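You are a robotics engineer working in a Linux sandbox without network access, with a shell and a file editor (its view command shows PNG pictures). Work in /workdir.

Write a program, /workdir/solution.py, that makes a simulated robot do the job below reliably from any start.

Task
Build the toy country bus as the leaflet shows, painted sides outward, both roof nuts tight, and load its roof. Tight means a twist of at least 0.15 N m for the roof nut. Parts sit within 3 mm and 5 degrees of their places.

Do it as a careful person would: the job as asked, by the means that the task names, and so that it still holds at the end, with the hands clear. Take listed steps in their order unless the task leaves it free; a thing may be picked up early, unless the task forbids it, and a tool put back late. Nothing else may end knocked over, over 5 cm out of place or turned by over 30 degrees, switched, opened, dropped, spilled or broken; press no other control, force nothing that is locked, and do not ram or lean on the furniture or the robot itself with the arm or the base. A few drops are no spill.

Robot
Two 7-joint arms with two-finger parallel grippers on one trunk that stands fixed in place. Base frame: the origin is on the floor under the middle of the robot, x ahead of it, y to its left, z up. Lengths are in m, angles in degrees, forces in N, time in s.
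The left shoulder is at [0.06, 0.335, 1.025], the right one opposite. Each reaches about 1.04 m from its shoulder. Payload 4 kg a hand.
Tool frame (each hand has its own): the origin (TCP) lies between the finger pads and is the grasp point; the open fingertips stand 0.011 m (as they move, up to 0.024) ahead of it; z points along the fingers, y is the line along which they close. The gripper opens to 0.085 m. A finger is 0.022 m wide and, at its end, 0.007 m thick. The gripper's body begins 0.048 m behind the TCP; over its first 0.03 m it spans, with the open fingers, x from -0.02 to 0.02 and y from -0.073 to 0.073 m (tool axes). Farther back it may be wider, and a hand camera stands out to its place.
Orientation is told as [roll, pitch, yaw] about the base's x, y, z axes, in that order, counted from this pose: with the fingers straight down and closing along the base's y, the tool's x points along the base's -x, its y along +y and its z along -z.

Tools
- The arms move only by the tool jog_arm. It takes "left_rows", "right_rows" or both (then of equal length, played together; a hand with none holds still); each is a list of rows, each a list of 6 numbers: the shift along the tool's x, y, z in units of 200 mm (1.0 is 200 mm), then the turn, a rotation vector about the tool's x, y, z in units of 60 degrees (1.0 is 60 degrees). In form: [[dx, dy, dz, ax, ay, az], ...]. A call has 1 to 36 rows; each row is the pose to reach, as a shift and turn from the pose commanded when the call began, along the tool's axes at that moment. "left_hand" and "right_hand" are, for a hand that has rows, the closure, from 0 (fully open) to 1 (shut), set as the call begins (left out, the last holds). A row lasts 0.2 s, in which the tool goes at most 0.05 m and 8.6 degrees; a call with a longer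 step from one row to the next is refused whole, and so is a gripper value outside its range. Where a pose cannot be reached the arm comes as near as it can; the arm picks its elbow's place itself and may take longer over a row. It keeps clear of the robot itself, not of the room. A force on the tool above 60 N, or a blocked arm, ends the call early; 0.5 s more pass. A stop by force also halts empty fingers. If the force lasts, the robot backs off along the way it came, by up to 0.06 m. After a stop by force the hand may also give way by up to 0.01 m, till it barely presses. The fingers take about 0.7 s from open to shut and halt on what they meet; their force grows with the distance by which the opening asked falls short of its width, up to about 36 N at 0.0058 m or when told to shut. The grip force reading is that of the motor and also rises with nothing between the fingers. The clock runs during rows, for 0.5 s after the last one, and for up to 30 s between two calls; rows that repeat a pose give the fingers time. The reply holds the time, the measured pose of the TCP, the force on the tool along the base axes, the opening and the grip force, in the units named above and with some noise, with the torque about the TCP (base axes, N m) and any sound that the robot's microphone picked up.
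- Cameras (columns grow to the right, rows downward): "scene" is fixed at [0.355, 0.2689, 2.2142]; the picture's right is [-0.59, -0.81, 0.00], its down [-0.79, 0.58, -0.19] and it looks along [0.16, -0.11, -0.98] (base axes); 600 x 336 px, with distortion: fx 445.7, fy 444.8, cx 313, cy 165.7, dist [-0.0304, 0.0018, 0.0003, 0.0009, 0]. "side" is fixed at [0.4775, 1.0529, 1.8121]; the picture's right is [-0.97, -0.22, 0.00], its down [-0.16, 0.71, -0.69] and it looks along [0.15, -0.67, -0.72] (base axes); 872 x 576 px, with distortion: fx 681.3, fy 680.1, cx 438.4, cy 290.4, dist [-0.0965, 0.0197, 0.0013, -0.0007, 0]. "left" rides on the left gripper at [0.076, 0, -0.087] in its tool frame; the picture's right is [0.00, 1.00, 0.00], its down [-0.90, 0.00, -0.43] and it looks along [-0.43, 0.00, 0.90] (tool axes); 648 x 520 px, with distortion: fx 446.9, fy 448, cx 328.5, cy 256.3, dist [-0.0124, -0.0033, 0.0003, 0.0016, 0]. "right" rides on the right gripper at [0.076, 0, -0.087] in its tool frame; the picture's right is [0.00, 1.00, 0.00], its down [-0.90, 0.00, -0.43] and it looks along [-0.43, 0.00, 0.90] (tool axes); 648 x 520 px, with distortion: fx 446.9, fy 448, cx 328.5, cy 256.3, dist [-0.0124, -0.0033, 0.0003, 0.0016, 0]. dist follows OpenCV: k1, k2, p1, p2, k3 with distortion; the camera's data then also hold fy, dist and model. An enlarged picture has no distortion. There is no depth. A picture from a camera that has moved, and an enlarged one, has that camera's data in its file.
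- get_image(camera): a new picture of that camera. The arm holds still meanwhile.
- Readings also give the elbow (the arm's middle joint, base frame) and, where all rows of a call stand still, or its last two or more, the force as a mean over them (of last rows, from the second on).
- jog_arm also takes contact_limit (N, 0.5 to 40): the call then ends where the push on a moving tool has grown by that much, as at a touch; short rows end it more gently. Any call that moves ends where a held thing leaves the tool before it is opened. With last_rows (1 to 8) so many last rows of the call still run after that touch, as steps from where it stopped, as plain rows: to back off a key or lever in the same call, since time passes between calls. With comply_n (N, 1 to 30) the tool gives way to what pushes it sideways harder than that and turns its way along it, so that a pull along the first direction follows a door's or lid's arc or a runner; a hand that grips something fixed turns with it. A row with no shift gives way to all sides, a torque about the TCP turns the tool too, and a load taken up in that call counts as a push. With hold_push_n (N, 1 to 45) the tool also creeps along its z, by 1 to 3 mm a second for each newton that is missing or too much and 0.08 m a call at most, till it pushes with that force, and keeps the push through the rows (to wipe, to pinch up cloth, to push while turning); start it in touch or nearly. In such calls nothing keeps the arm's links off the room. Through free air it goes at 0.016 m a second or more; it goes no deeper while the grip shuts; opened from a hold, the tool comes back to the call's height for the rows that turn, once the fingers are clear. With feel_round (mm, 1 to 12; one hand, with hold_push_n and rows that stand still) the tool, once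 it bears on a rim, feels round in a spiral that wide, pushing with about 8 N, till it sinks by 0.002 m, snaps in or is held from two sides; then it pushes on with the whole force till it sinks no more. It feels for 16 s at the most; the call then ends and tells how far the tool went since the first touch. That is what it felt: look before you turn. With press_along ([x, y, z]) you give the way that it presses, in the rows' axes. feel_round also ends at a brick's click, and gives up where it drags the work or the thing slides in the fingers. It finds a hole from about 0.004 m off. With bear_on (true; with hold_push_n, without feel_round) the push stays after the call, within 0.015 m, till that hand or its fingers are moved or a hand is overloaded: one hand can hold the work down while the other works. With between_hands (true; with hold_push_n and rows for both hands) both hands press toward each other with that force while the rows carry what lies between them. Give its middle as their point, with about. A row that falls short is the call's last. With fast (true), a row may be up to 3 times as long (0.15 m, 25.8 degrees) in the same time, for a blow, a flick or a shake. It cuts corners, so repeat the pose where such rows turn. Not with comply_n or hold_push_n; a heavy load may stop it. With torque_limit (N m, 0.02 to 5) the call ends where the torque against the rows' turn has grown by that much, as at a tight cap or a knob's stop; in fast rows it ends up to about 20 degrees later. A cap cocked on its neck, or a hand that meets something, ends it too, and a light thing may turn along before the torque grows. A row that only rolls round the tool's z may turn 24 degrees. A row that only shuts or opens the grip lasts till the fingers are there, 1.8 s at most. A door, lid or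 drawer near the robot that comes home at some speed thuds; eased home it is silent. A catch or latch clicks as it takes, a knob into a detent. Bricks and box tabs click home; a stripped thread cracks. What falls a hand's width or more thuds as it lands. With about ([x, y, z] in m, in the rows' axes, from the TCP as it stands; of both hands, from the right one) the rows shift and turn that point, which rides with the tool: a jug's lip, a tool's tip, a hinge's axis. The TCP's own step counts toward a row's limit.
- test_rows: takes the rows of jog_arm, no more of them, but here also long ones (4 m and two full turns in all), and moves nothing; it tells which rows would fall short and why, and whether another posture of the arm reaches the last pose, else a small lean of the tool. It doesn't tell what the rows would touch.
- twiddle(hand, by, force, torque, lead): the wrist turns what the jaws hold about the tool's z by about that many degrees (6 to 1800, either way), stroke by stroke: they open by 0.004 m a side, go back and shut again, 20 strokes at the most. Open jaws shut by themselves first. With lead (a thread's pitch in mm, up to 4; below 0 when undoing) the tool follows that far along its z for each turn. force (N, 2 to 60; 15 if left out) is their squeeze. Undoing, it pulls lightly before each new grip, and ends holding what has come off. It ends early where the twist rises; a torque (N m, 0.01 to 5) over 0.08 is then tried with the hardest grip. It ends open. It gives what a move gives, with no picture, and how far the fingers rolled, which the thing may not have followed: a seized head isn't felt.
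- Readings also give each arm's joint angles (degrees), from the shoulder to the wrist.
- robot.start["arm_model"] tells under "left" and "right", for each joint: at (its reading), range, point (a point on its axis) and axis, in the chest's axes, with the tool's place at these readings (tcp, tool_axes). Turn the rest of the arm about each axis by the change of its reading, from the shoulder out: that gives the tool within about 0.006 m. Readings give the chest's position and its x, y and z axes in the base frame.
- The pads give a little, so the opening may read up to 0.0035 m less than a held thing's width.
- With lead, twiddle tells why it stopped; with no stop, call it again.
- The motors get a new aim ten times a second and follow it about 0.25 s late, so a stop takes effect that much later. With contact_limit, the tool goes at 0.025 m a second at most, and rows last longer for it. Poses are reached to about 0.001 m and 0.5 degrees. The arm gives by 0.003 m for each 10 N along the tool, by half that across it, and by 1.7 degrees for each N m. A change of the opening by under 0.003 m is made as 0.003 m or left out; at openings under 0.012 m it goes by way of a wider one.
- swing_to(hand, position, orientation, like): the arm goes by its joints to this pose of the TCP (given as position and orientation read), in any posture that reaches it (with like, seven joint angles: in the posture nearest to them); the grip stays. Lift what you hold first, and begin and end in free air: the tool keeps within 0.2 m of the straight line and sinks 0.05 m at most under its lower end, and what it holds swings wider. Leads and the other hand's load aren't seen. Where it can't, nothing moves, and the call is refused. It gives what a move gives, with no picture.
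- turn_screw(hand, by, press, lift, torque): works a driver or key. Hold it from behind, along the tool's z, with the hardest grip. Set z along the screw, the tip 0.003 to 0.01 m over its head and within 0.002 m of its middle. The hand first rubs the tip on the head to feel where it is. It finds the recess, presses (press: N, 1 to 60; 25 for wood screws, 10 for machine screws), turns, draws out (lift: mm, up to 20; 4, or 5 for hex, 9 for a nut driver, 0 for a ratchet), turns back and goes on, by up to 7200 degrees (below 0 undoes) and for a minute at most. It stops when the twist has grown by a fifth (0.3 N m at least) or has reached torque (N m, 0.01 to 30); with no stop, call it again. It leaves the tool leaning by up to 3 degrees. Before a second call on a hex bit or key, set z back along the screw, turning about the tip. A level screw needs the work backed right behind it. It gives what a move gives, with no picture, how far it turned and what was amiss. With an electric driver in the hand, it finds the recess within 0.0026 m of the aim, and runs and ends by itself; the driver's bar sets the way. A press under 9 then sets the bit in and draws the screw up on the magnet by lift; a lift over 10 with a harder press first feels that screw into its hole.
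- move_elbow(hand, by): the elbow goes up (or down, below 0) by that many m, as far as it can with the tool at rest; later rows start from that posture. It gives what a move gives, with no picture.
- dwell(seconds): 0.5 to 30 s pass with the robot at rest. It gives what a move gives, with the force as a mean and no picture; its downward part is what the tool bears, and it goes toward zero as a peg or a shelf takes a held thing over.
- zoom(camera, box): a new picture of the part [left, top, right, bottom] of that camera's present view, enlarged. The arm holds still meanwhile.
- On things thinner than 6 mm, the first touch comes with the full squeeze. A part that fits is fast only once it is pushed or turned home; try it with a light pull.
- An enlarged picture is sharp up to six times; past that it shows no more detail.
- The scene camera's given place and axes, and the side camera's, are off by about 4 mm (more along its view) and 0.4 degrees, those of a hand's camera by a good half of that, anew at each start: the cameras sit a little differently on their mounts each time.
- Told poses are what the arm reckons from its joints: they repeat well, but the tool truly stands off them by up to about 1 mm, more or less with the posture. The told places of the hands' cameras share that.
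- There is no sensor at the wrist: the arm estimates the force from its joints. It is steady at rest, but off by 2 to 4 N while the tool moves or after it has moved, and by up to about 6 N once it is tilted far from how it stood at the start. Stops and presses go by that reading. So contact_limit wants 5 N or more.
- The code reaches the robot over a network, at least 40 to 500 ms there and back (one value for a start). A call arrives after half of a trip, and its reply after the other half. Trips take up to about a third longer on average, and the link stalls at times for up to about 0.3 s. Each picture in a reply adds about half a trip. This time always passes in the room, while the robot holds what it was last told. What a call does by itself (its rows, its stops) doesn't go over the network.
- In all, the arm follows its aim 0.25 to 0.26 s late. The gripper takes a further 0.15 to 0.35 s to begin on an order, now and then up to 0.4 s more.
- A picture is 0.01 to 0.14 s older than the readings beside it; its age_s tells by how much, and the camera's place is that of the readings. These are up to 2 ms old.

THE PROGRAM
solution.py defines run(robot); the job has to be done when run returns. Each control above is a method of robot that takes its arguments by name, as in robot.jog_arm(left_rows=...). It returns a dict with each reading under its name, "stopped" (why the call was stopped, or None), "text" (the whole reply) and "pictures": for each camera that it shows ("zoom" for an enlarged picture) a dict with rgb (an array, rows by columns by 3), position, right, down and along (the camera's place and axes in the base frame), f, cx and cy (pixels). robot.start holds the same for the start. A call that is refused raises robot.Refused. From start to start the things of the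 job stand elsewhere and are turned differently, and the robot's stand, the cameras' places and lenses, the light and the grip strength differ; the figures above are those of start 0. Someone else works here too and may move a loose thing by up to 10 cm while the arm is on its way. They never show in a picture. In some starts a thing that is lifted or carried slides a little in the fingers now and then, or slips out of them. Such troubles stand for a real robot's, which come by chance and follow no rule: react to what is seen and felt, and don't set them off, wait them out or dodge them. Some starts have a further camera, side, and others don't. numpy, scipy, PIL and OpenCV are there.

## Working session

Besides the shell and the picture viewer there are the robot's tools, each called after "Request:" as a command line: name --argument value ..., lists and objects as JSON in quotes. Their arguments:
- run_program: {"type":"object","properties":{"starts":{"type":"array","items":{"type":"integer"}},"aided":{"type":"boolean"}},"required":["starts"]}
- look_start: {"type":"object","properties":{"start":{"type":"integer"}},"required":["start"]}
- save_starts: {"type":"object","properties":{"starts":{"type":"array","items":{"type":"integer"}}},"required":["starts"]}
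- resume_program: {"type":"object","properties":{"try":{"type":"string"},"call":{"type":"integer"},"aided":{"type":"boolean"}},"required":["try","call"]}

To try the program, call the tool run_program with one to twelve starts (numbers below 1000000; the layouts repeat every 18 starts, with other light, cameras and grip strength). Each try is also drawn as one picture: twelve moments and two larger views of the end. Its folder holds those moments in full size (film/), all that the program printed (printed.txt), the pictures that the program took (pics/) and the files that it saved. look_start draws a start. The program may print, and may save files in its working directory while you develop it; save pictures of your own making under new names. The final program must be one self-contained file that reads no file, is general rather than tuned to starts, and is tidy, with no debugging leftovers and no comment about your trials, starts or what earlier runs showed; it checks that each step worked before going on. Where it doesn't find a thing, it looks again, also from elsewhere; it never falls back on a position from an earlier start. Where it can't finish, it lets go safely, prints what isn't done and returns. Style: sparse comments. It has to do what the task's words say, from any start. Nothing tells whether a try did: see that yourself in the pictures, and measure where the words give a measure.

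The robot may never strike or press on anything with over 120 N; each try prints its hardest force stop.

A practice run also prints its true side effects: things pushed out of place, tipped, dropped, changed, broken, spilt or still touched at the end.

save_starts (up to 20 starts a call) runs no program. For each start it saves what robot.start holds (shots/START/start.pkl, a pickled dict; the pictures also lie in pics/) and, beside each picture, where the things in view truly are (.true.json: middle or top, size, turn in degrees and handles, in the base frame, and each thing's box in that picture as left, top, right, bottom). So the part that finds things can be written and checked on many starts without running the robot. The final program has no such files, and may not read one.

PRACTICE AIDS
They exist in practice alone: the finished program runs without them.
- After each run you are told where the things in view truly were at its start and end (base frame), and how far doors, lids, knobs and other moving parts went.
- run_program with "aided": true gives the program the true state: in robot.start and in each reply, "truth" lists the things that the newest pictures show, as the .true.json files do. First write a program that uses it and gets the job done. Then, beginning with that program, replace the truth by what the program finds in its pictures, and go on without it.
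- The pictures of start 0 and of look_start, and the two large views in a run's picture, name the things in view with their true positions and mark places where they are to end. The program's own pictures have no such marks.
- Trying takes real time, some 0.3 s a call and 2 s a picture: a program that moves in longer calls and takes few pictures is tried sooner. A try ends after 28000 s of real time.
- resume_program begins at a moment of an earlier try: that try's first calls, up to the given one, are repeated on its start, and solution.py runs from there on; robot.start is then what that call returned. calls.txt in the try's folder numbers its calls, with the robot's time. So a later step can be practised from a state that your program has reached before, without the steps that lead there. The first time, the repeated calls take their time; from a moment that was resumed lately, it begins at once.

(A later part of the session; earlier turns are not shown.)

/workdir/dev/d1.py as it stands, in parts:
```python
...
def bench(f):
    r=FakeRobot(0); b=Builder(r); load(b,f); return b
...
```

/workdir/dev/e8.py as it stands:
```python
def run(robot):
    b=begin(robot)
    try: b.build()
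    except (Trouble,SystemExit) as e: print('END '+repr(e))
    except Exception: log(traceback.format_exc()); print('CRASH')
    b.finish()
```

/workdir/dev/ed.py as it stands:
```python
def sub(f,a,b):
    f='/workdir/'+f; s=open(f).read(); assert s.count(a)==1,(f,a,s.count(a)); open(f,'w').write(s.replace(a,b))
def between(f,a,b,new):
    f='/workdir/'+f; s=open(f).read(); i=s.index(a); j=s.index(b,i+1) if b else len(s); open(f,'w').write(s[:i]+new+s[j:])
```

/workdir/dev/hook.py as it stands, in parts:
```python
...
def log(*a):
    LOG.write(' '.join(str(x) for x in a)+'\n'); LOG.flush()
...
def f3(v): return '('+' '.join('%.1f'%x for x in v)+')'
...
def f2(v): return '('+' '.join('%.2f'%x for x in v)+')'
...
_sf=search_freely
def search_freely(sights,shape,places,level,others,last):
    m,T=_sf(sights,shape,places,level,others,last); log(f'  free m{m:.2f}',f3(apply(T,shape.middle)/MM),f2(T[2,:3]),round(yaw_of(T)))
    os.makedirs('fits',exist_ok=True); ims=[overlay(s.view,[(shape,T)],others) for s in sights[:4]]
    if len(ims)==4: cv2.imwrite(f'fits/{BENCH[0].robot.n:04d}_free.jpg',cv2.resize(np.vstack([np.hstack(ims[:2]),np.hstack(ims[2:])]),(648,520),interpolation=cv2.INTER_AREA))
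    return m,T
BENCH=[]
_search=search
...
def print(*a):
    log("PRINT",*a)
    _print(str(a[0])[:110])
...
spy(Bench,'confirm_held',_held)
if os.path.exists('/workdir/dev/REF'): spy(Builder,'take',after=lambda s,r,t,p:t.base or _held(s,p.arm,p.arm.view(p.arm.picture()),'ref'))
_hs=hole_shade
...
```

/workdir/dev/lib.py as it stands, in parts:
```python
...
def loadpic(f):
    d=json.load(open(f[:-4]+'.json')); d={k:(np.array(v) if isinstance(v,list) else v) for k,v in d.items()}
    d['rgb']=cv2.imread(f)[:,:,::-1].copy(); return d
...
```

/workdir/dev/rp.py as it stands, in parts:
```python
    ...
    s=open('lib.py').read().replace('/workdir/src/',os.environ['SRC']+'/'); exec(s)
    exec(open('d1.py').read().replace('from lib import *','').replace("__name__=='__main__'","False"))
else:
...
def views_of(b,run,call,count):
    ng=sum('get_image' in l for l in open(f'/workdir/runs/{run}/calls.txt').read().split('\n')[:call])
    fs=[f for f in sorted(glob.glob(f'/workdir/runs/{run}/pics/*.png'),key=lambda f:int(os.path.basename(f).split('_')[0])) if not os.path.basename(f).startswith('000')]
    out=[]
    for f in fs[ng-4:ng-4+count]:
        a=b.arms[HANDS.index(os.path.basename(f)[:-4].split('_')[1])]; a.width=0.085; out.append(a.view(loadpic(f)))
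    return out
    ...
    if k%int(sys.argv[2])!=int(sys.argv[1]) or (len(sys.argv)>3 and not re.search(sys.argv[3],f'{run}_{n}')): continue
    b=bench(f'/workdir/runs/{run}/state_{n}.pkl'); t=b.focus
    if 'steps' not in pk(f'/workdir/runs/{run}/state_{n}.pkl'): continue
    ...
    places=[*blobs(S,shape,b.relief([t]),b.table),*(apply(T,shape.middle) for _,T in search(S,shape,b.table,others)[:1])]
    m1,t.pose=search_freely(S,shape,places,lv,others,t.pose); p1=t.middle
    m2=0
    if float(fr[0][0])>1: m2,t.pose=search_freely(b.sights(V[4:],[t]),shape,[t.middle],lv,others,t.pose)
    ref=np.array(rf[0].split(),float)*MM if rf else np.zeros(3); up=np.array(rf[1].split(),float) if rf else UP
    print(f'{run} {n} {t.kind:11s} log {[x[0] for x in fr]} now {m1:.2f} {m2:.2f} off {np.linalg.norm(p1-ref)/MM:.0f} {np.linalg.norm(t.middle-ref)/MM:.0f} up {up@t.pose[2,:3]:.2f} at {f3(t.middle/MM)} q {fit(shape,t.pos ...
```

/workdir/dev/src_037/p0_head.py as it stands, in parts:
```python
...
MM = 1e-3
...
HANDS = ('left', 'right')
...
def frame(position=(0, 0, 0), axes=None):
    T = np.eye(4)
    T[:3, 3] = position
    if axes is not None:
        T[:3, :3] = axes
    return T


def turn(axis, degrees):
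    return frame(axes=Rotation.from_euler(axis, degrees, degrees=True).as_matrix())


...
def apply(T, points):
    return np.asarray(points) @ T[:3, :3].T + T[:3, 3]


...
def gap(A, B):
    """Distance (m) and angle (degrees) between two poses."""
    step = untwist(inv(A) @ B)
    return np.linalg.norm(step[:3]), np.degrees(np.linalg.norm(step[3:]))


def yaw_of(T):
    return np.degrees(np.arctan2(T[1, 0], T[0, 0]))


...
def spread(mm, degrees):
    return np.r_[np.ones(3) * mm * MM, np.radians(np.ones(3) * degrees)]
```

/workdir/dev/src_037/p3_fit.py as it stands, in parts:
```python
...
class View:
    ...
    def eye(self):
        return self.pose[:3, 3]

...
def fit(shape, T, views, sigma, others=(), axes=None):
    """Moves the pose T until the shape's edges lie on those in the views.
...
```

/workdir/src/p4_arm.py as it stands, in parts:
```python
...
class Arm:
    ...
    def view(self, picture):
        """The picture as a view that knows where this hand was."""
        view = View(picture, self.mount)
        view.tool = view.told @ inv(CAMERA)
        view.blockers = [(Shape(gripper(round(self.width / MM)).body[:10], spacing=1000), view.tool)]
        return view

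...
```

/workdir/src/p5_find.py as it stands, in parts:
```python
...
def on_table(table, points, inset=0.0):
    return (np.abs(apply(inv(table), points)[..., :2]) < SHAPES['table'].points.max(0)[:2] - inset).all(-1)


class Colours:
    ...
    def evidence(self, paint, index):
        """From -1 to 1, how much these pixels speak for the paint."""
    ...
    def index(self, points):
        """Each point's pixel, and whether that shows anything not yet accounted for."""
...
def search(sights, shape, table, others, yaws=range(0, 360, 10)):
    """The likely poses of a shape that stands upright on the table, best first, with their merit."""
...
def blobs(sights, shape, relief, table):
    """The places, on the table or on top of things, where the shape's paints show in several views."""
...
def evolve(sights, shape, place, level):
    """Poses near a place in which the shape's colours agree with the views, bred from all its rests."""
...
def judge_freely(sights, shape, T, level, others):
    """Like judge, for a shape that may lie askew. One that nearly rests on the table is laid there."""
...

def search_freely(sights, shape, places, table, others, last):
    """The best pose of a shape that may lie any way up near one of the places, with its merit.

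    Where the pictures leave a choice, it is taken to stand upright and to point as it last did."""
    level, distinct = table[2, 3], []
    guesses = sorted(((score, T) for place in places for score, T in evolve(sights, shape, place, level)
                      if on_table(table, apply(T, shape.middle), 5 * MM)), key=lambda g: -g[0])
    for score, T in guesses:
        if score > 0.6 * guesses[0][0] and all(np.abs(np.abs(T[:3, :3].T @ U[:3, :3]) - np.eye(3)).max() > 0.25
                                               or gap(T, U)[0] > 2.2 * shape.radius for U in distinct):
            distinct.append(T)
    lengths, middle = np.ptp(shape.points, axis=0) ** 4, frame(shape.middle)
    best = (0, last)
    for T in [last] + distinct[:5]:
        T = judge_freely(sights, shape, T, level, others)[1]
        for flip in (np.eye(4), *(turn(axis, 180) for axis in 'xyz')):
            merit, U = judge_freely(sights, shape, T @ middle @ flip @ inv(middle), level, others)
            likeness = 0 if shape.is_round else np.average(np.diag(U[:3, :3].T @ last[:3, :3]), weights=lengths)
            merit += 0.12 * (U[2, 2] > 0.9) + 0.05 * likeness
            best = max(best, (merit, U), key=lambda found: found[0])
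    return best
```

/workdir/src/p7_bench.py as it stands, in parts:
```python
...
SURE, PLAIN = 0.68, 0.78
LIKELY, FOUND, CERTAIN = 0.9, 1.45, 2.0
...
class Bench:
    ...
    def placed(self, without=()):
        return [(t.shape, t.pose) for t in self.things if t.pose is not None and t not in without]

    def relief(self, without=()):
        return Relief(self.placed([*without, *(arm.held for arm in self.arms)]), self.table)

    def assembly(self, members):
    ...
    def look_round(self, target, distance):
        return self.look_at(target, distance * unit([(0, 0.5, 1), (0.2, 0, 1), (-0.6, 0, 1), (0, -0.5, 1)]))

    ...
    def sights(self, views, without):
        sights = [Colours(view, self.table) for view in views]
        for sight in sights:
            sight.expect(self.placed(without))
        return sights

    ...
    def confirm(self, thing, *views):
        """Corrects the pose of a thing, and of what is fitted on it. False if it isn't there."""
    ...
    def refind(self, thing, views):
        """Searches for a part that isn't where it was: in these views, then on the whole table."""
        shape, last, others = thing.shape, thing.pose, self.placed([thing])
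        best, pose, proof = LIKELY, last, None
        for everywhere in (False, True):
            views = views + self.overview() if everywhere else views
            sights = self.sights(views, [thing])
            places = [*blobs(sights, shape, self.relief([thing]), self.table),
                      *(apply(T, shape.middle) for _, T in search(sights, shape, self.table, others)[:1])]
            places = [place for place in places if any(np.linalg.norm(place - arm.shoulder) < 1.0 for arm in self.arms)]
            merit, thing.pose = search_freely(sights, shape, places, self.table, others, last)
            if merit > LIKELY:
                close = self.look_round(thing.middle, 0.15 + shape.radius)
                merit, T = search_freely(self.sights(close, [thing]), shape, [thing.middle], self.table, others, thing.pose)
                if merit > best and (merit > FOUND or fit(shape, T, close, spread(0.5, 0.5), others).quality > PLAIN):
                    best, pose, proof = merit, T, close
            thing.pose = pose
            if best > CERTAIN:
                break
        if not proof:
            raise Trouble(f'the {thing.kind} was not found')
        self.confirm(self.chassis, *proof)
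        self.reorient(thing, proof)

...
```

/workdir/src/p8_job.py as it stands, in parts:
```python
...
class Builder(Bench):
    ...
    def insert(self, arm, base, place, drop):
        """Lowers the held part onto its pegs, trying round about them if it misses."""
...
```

```bash
cd /workdir/runs/038_start421; grep -v "has_moved\| J \|line_up\|held" log.txt | cut -c1-200 | head -110
```

```text
== #833 t0 cpu2 churn
 #833 t0 take churn m3.3 right w27 o39 at (-2.5 0.0 29.5) yaw 183>150 lean (0.9 -19.9) ease 44 132 from (825.6 -153.3) to (595.6 -49.6)
   #837 fit churn q0.76 (0.9 0.2 -0.0)(-0.0 -0.0 0.0) e34
   #842 gripped 27.3 (0.6 0.0 -0.3)(0.0 -0.0 0.0)
DROP churn (616.6 -3.9 946.0)
PRINT Trouble: injected drop.
== #849 t1988 cpu3 review churn
   #860 fit chassis q0.85 (0.6 0.1 -0.7)(0.0 -0.0 -0.5) e4628
 #860 REFIND churn
  search churn 1.01(518.3 -157.0)7 1.00(527.8 -141.6)6
  free m1.09 (520.8 -164.8 759.9) (0.93 0.00 0.38) -49
  free m0.29 (524.3 -174.0 761.1) (0.82 -0.00 0.58) -43
  search churn 0.71(559.8 -203.1)9
  free m0.86 (555.9 -202.9 770.6) (0.37 0.00 0.93) -12
PRINT Trouble: the churn was not found.
== #892 t2087 cpu37 review churn
   #902 fit chassis q0.85 (0.2 -0.2 -0.3)(-0.0 -0.0 -0.1) e4619
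 #902 REFIND churn
  search churn 1.02(519.0 -161.9)-6
  free m1.08 (528.1 -199.9 753.4) (1.00 0.00 0.00) -148
  free m0.23 (527.3 -207.1 753.4) (1.00 0.00 0.00) -177
  search churn 0.94(519.7 -194.5)-1 0.90(529.3 -207.9)-8 0.69(557.9 -200.2)1
  free m0.94 (531.4 -196.6 777.4) (0.73 0.00 0.68) -31
  free m0.33 (529.7 -194.7 780.9) (0.74 0.00 -0.67) 2
PRINT Trouble: the churn was not found.
== #945 t2238 cpu75 review churn
   #955 fit chassis q0.86 (-0.3 0.3 0.1)(-0.0 -0.0 -0.0) e4629
 #955 REFIND churn
  search churn 
  free m1.37 (620.4 13.3 906.0) (-0.06 0.02 1.00) 21
  free m1.31 (620.2 13.2 908.3) (-0.01 0.00 1.00) -163
  search churn 0.95(528.4 -212.2)-0 0.92(576.5 -258.0)5 0.70(558.6 -204.4)5
  free m0.97 (533.0 -199.2 779.0) (0.75 0.00 0.66) -7
  free m0.28 (542.1 -199.5 778.3) (0.99 0.00 0.11) 3
   #992 fit chassis q0.84 (-1.6 -0.8 0.9)(-0.1 0.0 0.7) e2627
  refound (620.2 13.2 908.3) (-0.01 0.00 1.00) -163
== #992 t2370 cpu119 churn
 #992 t2370 take churn m3.4 left w27 o39 at (2.4 0.0 28.5) yaw 167>180 lean (-2.4 -10.8) ease 96 73 from (620.4 13.2) to (594.4 -50.0)
   #997 fit churn q0.89 (1.1 0.6 0.0)(-0.4 -0.3 -0.2) e58
   #1002 gripped 27.3 (-0.6 0.0 0.0)(0.0 0.0 0.0)
DROP churn (614.4 34.5 962.1)
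PRINT Trouble: injected drop.
== #1009 t2400 cpu120 review churn
   #1019 fit chassis q0.87 (1.6 0.6 -0.3)(-0.0 -0.0 -0.6) e4651
 #1019 REFIND churn
  search churn 1.04(517.3 -114.8)-7 1.04(516.5 -138.6)6 0.99(534.7 -23.4)6
  free m1.49 (576.5 51.5 900.3) (1.00 -0.00 0.01) 20
  free m1.02 (575.2 50.5 901.8) (1.00 0.00 -0.02) -162
  search churn 0.82(536.7 -197.3)6 0.81(567.5 -256.3)4 0.75(560.8 -203.0)1
  free m1.30 (576.4 50.9 899.3) (1.00 -0.00 -0.03) -162
  free m1.08 (575.1 50.5 902.0) (1.00 0.00 -0.02) -162
   #1055 fit chassis q0.80 (-1.6 -0.7 0.7)(-0.0 -0.1 0.2) e2951
  refound (575.1 50.5 902.0) (1.00 0.00 -0.02) -162
== #1055 t2534 cpu165 churn
 #1055 t2534 take churn m-1.6 left w27 o33 at (15.6 0.0 28.6) yaw 18>90 lean (7.7 -23.7) ease 40 80 from (595.5 57.1) to (590.6 213.3) up (1.00 0.00 -0.02)>(0.00 0.00 1.00) lean2 (-66.1 0.0)
   #1058 fit churn q0.92 (0.0 -0.3 0.0)(-0.1 0.5 -0.4) e58
   #1062 gripped 26.9 (0.4 0.0 -0.9)(0.0 0.3 0.0)
   #1068 jog_arm | stopped in row 4 (left hand): TOUCH [[3.2, 0.8, 0.2]]
   #1071 fit churn q0.95 (0.4 0.4 0.5)(0.0 -0.0 -0.1) e60
 #1071 t2571 take churn m3.8 left w27 o39 at (0.0 0.0 27.5) yaw 90>30 lean (0.0 -0.0) ease 173 32 from (591.2 214.0) to (594.1 -49.9)
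   #1075 fit churn q0.95 (-0.1 -2.4 0.2)(-0.0 -0.0 0.1) e59
   #1080 gripped 26.9 (-0.6 0.0 0.7)(0.0 0.4 0.0)
   #1084 fit roof q0.91 (1.4 0.8 -0.5)(0.0 0.0 0.3) e421
   #1087 fit roof q0.94 (0.1 -0.2 0.4)(-0.0 0.0 0.0) e408
   #1090 fit roof q0.94 (0.1 -0.1 0.1)(-0.0 0.0 -0.0) e371
     misfit lower_home (0.9 0.4)
   #1093 fit roof q0.92 (0.0 -0.1 -0.1)(0.0 0.0 -0.0) e491
   #1093 fit churn q0.93 (-0.2 -0.3 0.3)(-0.2 0.1 0.0) e58
     misfit see_home (0.4 0.4)
   #1096 fit roof q0.94 (-0.3 -0.3 -0.2)(-0.0 0.0 -0.0) e732
   #1096 fit churn q0.93 (-0.2 0.0 0.2)(0.1 0.1 -0.0) e58
     misfit see_home (0.2 0.3)
== #1096 t2600 cpu173 suitcase
 #1096 t2600 take suitcase m3.9 right w20 o32 at (0.0 0.0 39.5) yaw 296>270 lean (-0.0 -0.0) ease 52 38 from (674.1 -356.6) to (641.6 -51.7)
   #1099 fit suitcase q0.97 (1.4 0.3 0.1)(-0.0 -0.0 0.7) e110
   #1103 gripped 19.9 (1.3 0.0 -0.3)(0.0 0.3 0.0)
   #1107 fit roof q0.87 (-1.2 -0.1 -0.0)(-0.0 0.0 0.2) e282
   #1110 fit roof q0.85 (0.2 0.1 0.1)(-0.0 0.0 0.1) e272
   #1112 jog_arm | stopped in row 5 (right hand): TOUCH [[-1.6, -0.1, 1.5]]
   #1113 fit roof q0.84 (-0.0 -0.3 -0.1)(0.0 0.0 -0.0) e252
     misfit lower_home (7.7 0.5)
   #1115 fit roof q0.85 (-0.1 0.2 0.0)(-0.0 0.0 -0.0) e275
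   #1117 fit roof q0.85 (0.1 -0.0 -0.1)(0.0 0.0 0.1) e238
     misfit lower_home (0.8 0.3)
   #1120 fit roof q0.88 (0.2 -0.0 0.1)(-0.0 0.0 -0.1) e319
   #1120 fit suitcase q0.97 (0.2 0.1 0.2)(-0.0 -0.0 -0.1) e112
     misfit see_home (0.3 0.2)
   #1123 fit roof q0.90 (-0.1 0.2 -0.3)(-0.0 -0.0 -0.2) e611
   #1123 fit suitcase q0.95 (0.1 -0.1 0.2)(0.0 -0.2 0.0) e157
     misfit see_home (0.3 0.2)
== #1123 t2637 cpu176 oranges
 #1123 t2637 take oranges m2.7 right w32 o44 at (2.5 0.0 30.5) yaw 81>90 lean (5.0 -0.7) ease 90 30 from (688.8 -236.0) to (638.3 8.4)
   #1127 fit oranges q0.93 (1.0 0.9 0.3)(0.0 0.0 0.0) e147
   #1131 gripped 31.8 (-0.4 0.0 0.6)(0.0 -0.2 0.0)
   #1135 fit roof q0.87 (-0.0 0.3 0.4)(0.0 0.1 0.2) e339
   #1138 fit roof q0.88 (0.0 -0.1 -0.1)(0.0 0.1 -0.0) e326
   #1140 fit roof q0.82 (0.0 0.1 -0.3)(0.0 0.0 -0.0) e292
     misfit lower_home (1.1 0.4)
   #1143 fit roof q0.89 (-0.0 -0.0 0.2)(0.0 0.0 0.0) e365
   #1143 fit oranges q0.91 (0.2 -0.0 0.3)(0.1 -0.1 0.1) e139
     misfit see_home (0.3 0.3)
   #1147 fit roof q0.90 (-0.1 -0.5 -0.1)(-0.0 -0.0 -0.1) e700
   #1147 fit oranges q0.91 (0.3 -0.5 0.3)(0.0 -0.2 -0.0) e160
     misfit see_home (0.4 0.6)
== #1147 t2674 cpu179 sack
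 #1147 t2674 take sack m3.9 right w49 o61 at (0.0 0.0 36.5) yaw 196>180 lean (0.0 0.0) ease 165 49 from (611.3 -266.2) to (594.1 7.9)
   #1150 fit sack q0.90 (-1.0 0.5 0.1)(0.0 0.0 0.4) e115
   #1154 gripped 47.9 (0.2 0.0 0.2)(0.0 -0.0 0.0)
   #1158 fit roof q0.88 (0.2 0.2 0.0)(0.0 0.0 0.1) e560
   #1161 fit roof q0.88 (-0.2 -0.0 0.1)(0.0 -0.0 0.0) e530
```

```bash
cd /workdir/dev; export OMP_NUM_THREADS=1 OPENBLAS_NUM_THREADS=1; ls ../runs/038_start421/pics | head -8; head -3 ../runs/038_start421/calls.txt; wc -l ../runs/038_start421/calls.txt; cat > /tmp/c4.py <<'E'
import sys; sys.path.insert(0,'/workdir/dev')
from rp import *
run='038_start421'
def vs(b,n,call,count):
    L=open(f'/workdir/runs/{run}/calls.txt').read().split('\n')
    off=833 if len(L)>1000 else 0
    ng=sum('get_image' in l for l in L[off:call-833+off])
    fs=[f for f in sorted(glob.glob(f'/workdir/runs/{run}/pics/*.png'),key=lambda f:int(os.path.basename(f).split('_')[0])) if not os.path.basename(f).startswith('000')]
    fs=fs[len(fs)-sum('get_image' in l for l in L[off:]):]
    out=[]
    for f in fs[ng-4:ng-4+count]:
        a=b.arms[HANDS.index(os.path.basename(f)[:-4].split('_')[1])]; a.width=0.085; out.append(a.view(loadpic(f)))
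    return out
if __name__=='__main__':
  rows=[]
  for n,call in ((849,860),(892,902),(945,955)):
    b=bench(f'/workdir/runs/{run}/state_{n}.pkl'); t=b.focus; shape=t.shape
    for a in b.arms: a.held=None
    V=vs(b,n,call,4); b.confirm(b.chassis,*V)
    S,others=b.sights(V[:4],[t]),b.placed([t])
    places=[*blobs(S,shape,b.relief([t]),b.table)]
    for p in places+[np.array([0.62,0.013,0.92])]:
        g=evolve(S,shape,p,b.level); print(n,np.round(p,3),round(g[0][0],1),f3(apply(g[0][1],shape.middle)/MM),round(judge_freely(S,shape,g[0][1],b.level,others)[0],2))
    ev=[np.repeat(((s.evidence('grey',np.arange(s.open.size)).reshape(s.open.shape)+1)*127*s.open).astype(np.uint8)[...,None],3,2) for s in S]
    rows+=[np.hstack([v.rgb[:,:,::-1] for v in V])] if n==849 else []; rows.append(np.hstack(ev))
  cv2.imwrite('/tmp/a.png',cv2.resize(np.vstack(rows[:3]),None,fx=0.55,fy=0.55,interpolation=cv2.INTER_AREA))
E
python3 /tmp/c4.py
```

```text
1000_right.json
1000_right.png
1002_right.json
1002_right.png
1004_right.json
1004_right.png
1009_right.json
1009_right.png
1 5.1 s jog_arm
2 9.9 s jog_arm
3 10.0 s get_image
1179 ../runs/038_start421/calls.txt
849 [0.624 0.011 0.917] 6.6 (620.9 11.8 911.3) 1.25
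849 [0.902 0.394 0.747] -5.9 (894.0 384.9 764.4) 0.65
849 [ 0.516 -0.373  0.742] 9.4 (517.5 -363.5 757.3) 1.25
849 [0.62  0.013 0.92 ] 6.5 (621.0 12.7 910.4) 1.12
892 [0.624 0.011 0.917] 6.8 (621.2 10.4 911.7) 1.15
892 [0.902 0.389 0.752] -6.5 (894.6 385.8 763.3) 0.63
892 [ 0.523 -0.213  0.742] 12.0 (537.2 -213.0 754.2) 1.05
892 [0.62  0.013 0.92 ] 7.7 (621.3 12.5 910.7) 1.26
945 [0.624 0.011 0.917] 7.3 (621.3 12.6 910.4) 1.2
945 [0.902 0.394 0.747] -8.0 (893.1 391.0 764.4) 0.7
945 [ 0.522 -0.243  0.742] 10.6 (519.8 -252.4 758.4) 1.25
945 [0.62  0.013 0.92 ] 7.3 (621.3 12.7 910.1) 1.27
```

View /tmp/a.png

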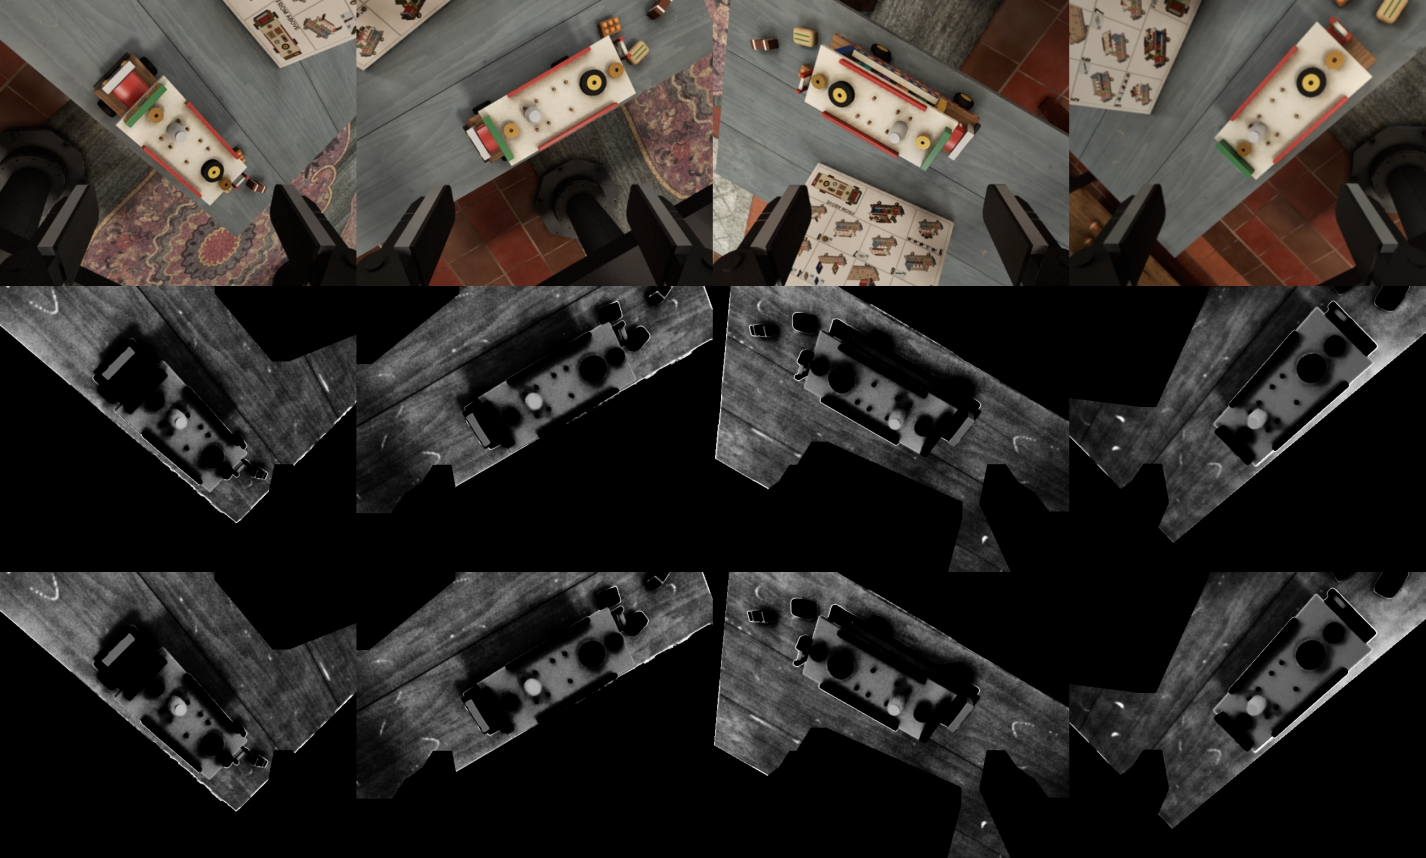

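```bash
cd /workdir/dev; export OMP_NUM_THREADS=1 OPENBLAS_NUM_THREADS=1; python3 - <<'E'
from ed import *
between('src/p5_find.py',"def search_freely(",None,'''def search_freely(sights, shape, places, table, others, last):
    """Poses of a shape that may lie any way up near the places, one for each spot, best first, with their merit.

    Where the pictures leave a choice, it is taken to stand upright and to point as it last did."""
    def apart(T, poses):
        return all(np.linalg.norm(apply(T - U, shape.middle)) > shape.radius for U in poses)

    level, distinct, found = table[2, 3], [], []
    guesses = sorted(((score, T) for place in places for score, T in evolve(sights, shape, place, level)
                      if on_table(table, apply(T, shape.middle), 5 * MM)), key=lambda g: -g[0])
    for score, T in guesses:
        unlike = all(np.abs(np.abs(T[:3, :3].T @ U[:3, :3]) - np.eye(3)).max() > 0.25
                     or gap(T, U)[0] > 2.2 * shape.radius for U in distinct)
        if (unlike and len(distinct) < 5 and score > 0.6 * guesses[0][0]) or (score > 0 and apart(T, distinct)):
            distinct.append(T)
    lengths, middle = np.ptp(shape.points, axis=0) ** 4, frame(shape.middle)
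    for T in [last] + distinct:
        T = judge_freely(sights, shape, T, level, others)[1]
        for flip in (np.eye(4), *(turn(axis, 180) for axis in 'xyz')):
            merit, U = judge_freely(sights, shape, T @ middle @ flip @ inv(middle), level, others)
            likeness = 0 if shape.is_round else np.average(np.diag(U[:3, :3].T @ last[:3, :3]), weights=lengths)
            found.append((merit + 0.12 * (U[2, 2] > 0.9) + 0.05 * likeness, U))
    found.sort(key=lambda f: -f[0])
    return [(merit, T) for k, (merit, T) in enumerate(found) if apart(T, (U for _, U in found[:k]))]
''')
between('src/p7_bench.py',"            merit, thing.pose = search_freely(sights, shape, places","            thing.pose = pose\n",'''            for merit, thing.pose in search_freely(sights, shape, places, self.table, others, last)[:3]:
                if merit > LIKELY and best < min(merit + 0.3, CERTAIN):
                    close = self.look_round(thing.middle, 0.15 + shape.radius)
                    merit, T = search_freely(self.sights(close, [thing]), shape, [thing.middle], self.table, others, thing.pose)[0]
                    if merit > best and (merit > FOUND or fit(shape, T, close, spread(0.5, 0.5), others).quality > PLAIN):
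                        best, pose, proof = merit, T, close
''')
sub('dev/hook.py',"    m,T=_sf(sights,shape,places,level,others,last); log(f'  free m{m:.2f}',f3(apply(T,shape.middle)/MM),f2(T[2,:3]),round(yaw_of(T)))","    R=_sf(sights,shape,places,level,others,last); m,T=R[0]; log(f'  free m{m:.2f}',f3(apply(T,shape.middle)/MM),f2(T[2,:3]),round(yaw_of(T)),'next',[f'{x:.2f}'+f3(apply(U,shape.middle)/MM) for x,U in R[1:3]])")
sub('dev/hook.py',"    return m,T\n","    return R\n")
sub('dev/rp.py',"m1,t.pose=search_freely(S,shape,places,lv,others,t.pose); p1=t.middle","R=search_freely(S,shape,places,lv,others,t.pose); m1,t.pose=R[0]; p1=t.middle")
sub('dev/rp.py',"[t.middle],lv,others,t.pose)","[t.middle],lv,others,t.pose)[0]")
sub('dev/rp.py',"now {m1:.2f} {m2:.2f}","now {m1:.2f} {m2:.2f} next {[round(float(x),2) for x,_ in R[1:3]]}")
E
cat > /tmp/c5.py <<'E'
import sys; sys.path.insert(0,'/tmp')
from c4 import *
for n,call in ((849,860),(892,902),(945,955),(1009,1019)):
    b=bench(f'/workdir/runs/{run}/state_{n}.pkl'); t=b.focus; shape=t.shape
    for a in b.arms: a.held=None
    V=vs(b,n,call,4); b.confirm(b.chassis,*V)
    S,others=b.sights(V[:4],[t]),b.placed([t]); t0=time.time()
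    places=[*blobs(S,shape,b.relief([t]),b.table),*(apply(T,shape.middle) for _,T in search(S,shape,b.table,others)[:1])]
    print(n,[(round(float(m),2),f3(apply(T,shape.middle)/MM)) for m,T in search_freely(S,shape,places,b.table,others,t.pose)[:4]],time.time()-t0)
E
python3 /tmp/c5.py; (python3 rp.py 0 2 > /tmp/rp0.txt 2>&1 &); python3 rp.py 1 2 > /tmp/rp1.txt 2>&1
```

```text
849 [(1.38, '(622.0 13.3 906.5)'), (1.09, '(520.8 -164.8 759.9)'), (0.87, '(615.4 14.1 945.2)')] 9.749500274658203
892 [(1.4, '(622.1 12.9 906.7)'), (1.09, '(510.7 -218.9 753.4)'), (1.06, '(528.2 -200.2 753.4)'), (1.01, '(530.8 -173.6 763.6)')] 11.715933561325073
945 [(1.38, '(620.5 13.3 906.1)'), (1.31, '(512.9 -242.0 757.9)'), (0.94, '(625.6 15.3 947.8)')] 6.756964683532715
1009 [(1.49, '(576.5 51.5 900.3)'), (1.24, '(524.0 -127.3 767.4)'), (0.6, '(618.4 60.7 961.0)')] 9.937061071395874
Still running in the background as job /tmp/bash_jobs.1000/36272f666b3a (pid 19466).
```

```bash
sleep 60; cat /tmp/rp0.txt /tmp/rp1.txt | sort | sed 's/at (.*) q/q/; s/_start/ /' | tr -d "'" | cut -c1-140
```

```text
024 201 119 windscreen  log [2.37, 2.32] now 2.38 2.32 next [0.36] off 1 0 up 1.00 q 0.96
024 201 486 nut         log [2.44, 2.49] now 2.43 2.49 next [1.25, 0.68] off 1 0 up 1.00 q 0.96
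024 206 202 orange seat log [2.35, 2.40] now 2.34 2.41 next [0.59] off 1 0 up 1.00 q 0.93
024 206 391 roof        log [2.37, 2.49] now 2.37 2.49 next [1.25] off 1 0 up 1.00 q 0.91
024 213 230 purple seat log [2.37, 2.44] now 2.37 2.44 next [] off 1 0 up 1.00 q 0.79
024 215 247 teal seat   log [0.29, 0.25] now 0.30 0.00 next [] off 1171 1171 up 0.91 q 0.27
026 320 143 windscreen  log [1.97, 2.08] now 1.93 2.02 next [] off 1 0 up 1.00 q 0.93
026 322 179 board       log [2.54, 2.58] now 2.54 2.58 next [1.28, 0.3] off 0 0 up 1.00 q 0.96
026 322 33 bonnet      log [2.44, 2.05] now 2.44 2.09 next [] off 0 0 up 1.00 q 0.91
026 323 340 board       log [1.96, 1.81, 1.89, 1.74] now 2.02 2.01 next [0.29] off 2 1 up 1.00 q 0.95
028 324 258 purple seat log [2.55, 2.55] now 2.55 2.55 next [0.11] off 0 0 up 1.00 q 0.90
028 324 95 tailboard   log [2.34, 2.28] now 2.34 2.28 next [0.99, 0.58] off 1 0 up 1.00 q 0.83
028 325 389 board       log [2.03, 2.11] now 2.05 2.13 next [1.12, 1.1] off 1 0 up 1.00 q 0.96
028 325 543 nut         log [2.42, 2.48] now 2.41 2.46 next [1.06, 0.86] off 0 0 up 1.00 q 0.95
028 326 438 nut         log [1.91, 1.86, 1.95, 1.92] now 1.91 1.85 next [1.05, 0.87] off 1 1 up 1.00 q 0.88
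028 327 258 teal seat   log [2.48, 2.54] now 2.48 2.54 next [0.46] off 1 0 up 1.00 q 0.95
028 327 322 teal seat   log [2.50, 2.49] now 2.50 2.49 next [0.34] off 0 0 up 1.00 q 0.89
028 328 334 board       log [2.52, 2.39] now 2.50 2.39 next [1.36, 1.15] off 1 0 up 1.00 q 0.98
028 328 405 board       log [2.31, 2.35] now 2.28 2.34 next [1.22] off 0 0 up 1.00 q 0.97
028 329 113 windscreen  log [2.33, 2.21] now 2.34 2.21 next [0.43] off 0 0 up 1.00 q 0.92
028 329 426 roof        log [2.53, 2.52] now 2.54 2.52 next [] off 1 0 up 1.00 q 0.95
028 329 541 nut         log [2.45, 2.50] now 2.45 2.49 next [0.96, 0.66] off 1 0 up 1.00 q 0.95
034 333 573 suitcase    log [2.47, 2.49] now 2.47 2.49 next [0.18] off 0 0 up 1.00 q 0.97
035 402 136 grille      log [1.86, 2.00] now 1.86 1.99 next [0.44, 0.35] off 1 0 up 1.00 q 0.96
035 402 172 windscreen  log [2.25, 2.20] now 2.25 2.20 next [0.41] off 1 0 up 1.00 q 0.90
035 402 288 tailboard   log [2.31, 2.36] now 2.31 2.36 next [0.85] off 1 0 up 1.00 q 0.91
035 402 70 grille      log [1.76, 1.72, 1.33, 1.69] now 1.75 1.67 next [1.1, 0.79] off 1 0 up 1.00 q 0.93
035 405 1001 oranges     log [2.01, 1.78, 1.92, 1.86] now 2.01 1.78 next [0.28] off 7 6 up -0.94 q 0.54
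035 405 1073 oranges     log [2.39, 2.44] now 2.39 2.44 next [] off 0 0 up 1.00 q 0.92
035 405 209 orange seat log [2.38, 2.34] now 2.38 2.33 next [0.35] off 0 0 up 1.00 q 0.92
035 405 330 teal seat   log [2.47, 2.43] now 2.47 2.43 next [0.5] off 0 0 up 1.00 q 0.93
035 405 453 board       log [1.54, 1.45, 1.56, 1.47] now 1.54 1.46 next [1.31, 1.26] off 1 0 up 1.00 q 0.96
035 405 617 roof        log [2.55, 2.52] now 2.55 2.52 next [0.72] off 0 0 up 1.00 q 0.94
035 405 673 nut         log [1.86, 2.25] now 1.87 2.25 next [0.71, 0.65] off 1 0 up 1.00 q 0.81
035 405 811 ladder      log [2.39, 2.45] now 2.39 2.44 next [1.28, 0.93] off 0 0 up 1.00 q 0.92
035 405 929 suitcase    log [1.99, 2.06] now 1.98 2.04 next [0.67, -0.28] off 2 0 up 1.00 q 0.93
035 408 91 tailboard   log [1.10] now 1.10 1.19 next [0.38, 0.29] off 1555 1530 up 0.95 q 0.76
035 411 158 tailboard   log [0.61, 1.70, 1.74] now 0.60 0.00 next [0.43] off 16 16 up 0.91 q 0.80
035 411 219 tailboard   log [2.14, 2.34] now 2.14 2.34 next [1.22, 0.62] off 2 0 up 1.00 q 0.94
035 411 45 bonnet      log [2.45, 2.49] now 2.45 2.48 next [] off 1 0 up 1.00 q 0.86
035 411 75 bonnet      log [2.45, 2.58] now 2.44 2.58 next [0.67] off 2 0 up 1.00 q 0.95
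037 414 177 board       log [2.53, 2.60] now 2.53 2.60 next [0.93, -0.31] off 0 0 up 1.00 q 0.96
037 414 236 green seat  log [2.39, 2.48] now 2.39 2.48 next [0.14] off 1 0 up 1.00 q 0.92
037 414 33 bonnet      log [2.37, 2.46] now 2.40 2.46 next [] off 1 0 up 1.00 q 0.93
037 414 379 sack        log [2.28, 2.25] now 2.28 2.25 next [0.62] off 1 0 up 1.00 q 0.94
037 414 519 nut         log [2.44, 2.48] now 2.44 2.47 next [0.74, 0.67] off 0 0 up 1.00 q 0.95
037 416 100 tailboard   log [2.38, 2.44] now 2.38 2.44 next [1.18, 1.05] off 0 0 up 1.00 q 0.95
037 416 196 board       log [2.28, 2.21] now 2.29 2.21 next [1.01, 0.48] off 0 0 up 1.00 q 0.97
037 416 375 board       log [2.13, 2.27] now 2.15 2.29 next [1.07, 0.93] off 1 0 up -1.00 q 0.96
037 416 519 roof        log [2.56, 2.55] now 2.56 2.55 next [0.7] off 0 0 up 1.00 q 0.97
037 416 603 nut         log [1.85, 2.17] now 1.85 2.16 next [0.76, 0.7] off 1 0 up 1.00 q 0.70
037 416 729 wheel       log [2.07, 2.12] now 2.06 2.11 next [0.86, 0.7] off 1 0 up 1.00 q 0.87
037 416 829 oranges     log [2.34, 2.33] now 2.34 2.32 next [1.12, 0.89] off 1 0 up 1.00 q 0.90
037 416 911 oranges     log [2.48, 2.56] now 2.48 2.56 next [] off 1 0 up 1.00 q 0.89
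037 416 928 bonnet      log [2.14, 2.18] now 2.15 2.19 next [1.36] off 2 0 up 1.00 q 0.91
037 418 462 roof        log [2.52, 2.49] now 2.52 2.49 next [0.59] off 1 0 up 1.00 q 0.91
037 418 516 nut         log [2.31, 2.41] now 2.31 2.40 next [0.58, 0.54] off 4 0 up 1.00 q 0.93
037 418 628 ladder      log [1.17, 0.73, 1.16, 0.75] now 1.09 1.18 next [0.78, 0.48] off 1466 1472 up 0.09 q 0.72
037 418 93 tailboard   log [2.25, 2.28] now 2.25 2.28 next [1.17, 0.95] off 1 0 up 1.00 q 0.90
037 421 157 board       log [2.26, 2.30] now 2.25 2.33 next [1.54, 1.13] off 0 0 up -0.97 q 0.95
037 421 316 wheel       log [2.05, 2.41] now 2.04 2.41 next [0.36, 0.31] off 0 0 up 1.00 q 0.96
037 421 423 board       log [2.30, 2.58] now 2.29 2.58 next [0.63, 0.63] off 0 0 up 1.00 q 0.97
037 421 549 roof        log [2.38, 2.34] now 2.38 2.34 next [0.32] off 2 0 up 1.00 q 0.95
037 421 723 crest       log [2.25, 2.53] now 2.25 2.53 next [1.52, 0.17] off 7 0 up 1.00 q 0.96
037 421 854 churn       log [1.26, 1.03, 1.53, 0.00] now 1.27 1.11 next [0.78, 0.64] off 1088 1087 up 1.00 q 0.82
```

```bash
cd /workdir; dev/build.sh dev/hook.py dev/e8.py; sed -n '/def refind(self/,/def refind_bus/p' src/p7_bench.py
```

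```text
2101 solution.py
    def refind(self, thing, views):
        """Searches for a part that isn't where it was: in these views, then on the whole table."""
        shape, last, others = thing.shape, thing.pose, self.placed([thing])
        best, pose, proof = LIKELY, last, None
        for everywhere in (False, True):
            views = views + self.overview() if everywhere else views
            sights = self.sights(views, [thing])
            places = [*blobs(sights, shape, self.relief([thing]), self.table),
                      *(apply(T, shape.middle) for _, T in search(sights, shape, self.table, others)[:1])]
            places = [place for place in places if any(np.linalg.norm(place - arm.shoulder) < 1.0 for arm in self.arms)]
            for merit, thing.pose in search_freely(sights, shape, places, self.table, others, last)[:3]:
                if merit > LIKELY and best < min(merit + 0.3, CERTAIN):
                    close = self.look_round(thing.middle, 0.15 + shape.radius)
                    merit, T = search_freely(self.sights(close, [thing]), shape, [thing.middle], self.table, others, thing.pose)[0]
                    if merit > best and (merit > FOUND or fit(shape, T, close, spread(0.5, 0.5), others).quality > PLAIN):
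                        best, pose, proof = merit, T, close
            thing.pose = pose
            if best > CERTAIN:
                break
        if not proof:
            raise Trouble(f'the {thing.kind} was not found')
        self.confirm(self.chassis, *proof)
        self.reorient(thing, proof)

    def refind_bus(self):
```

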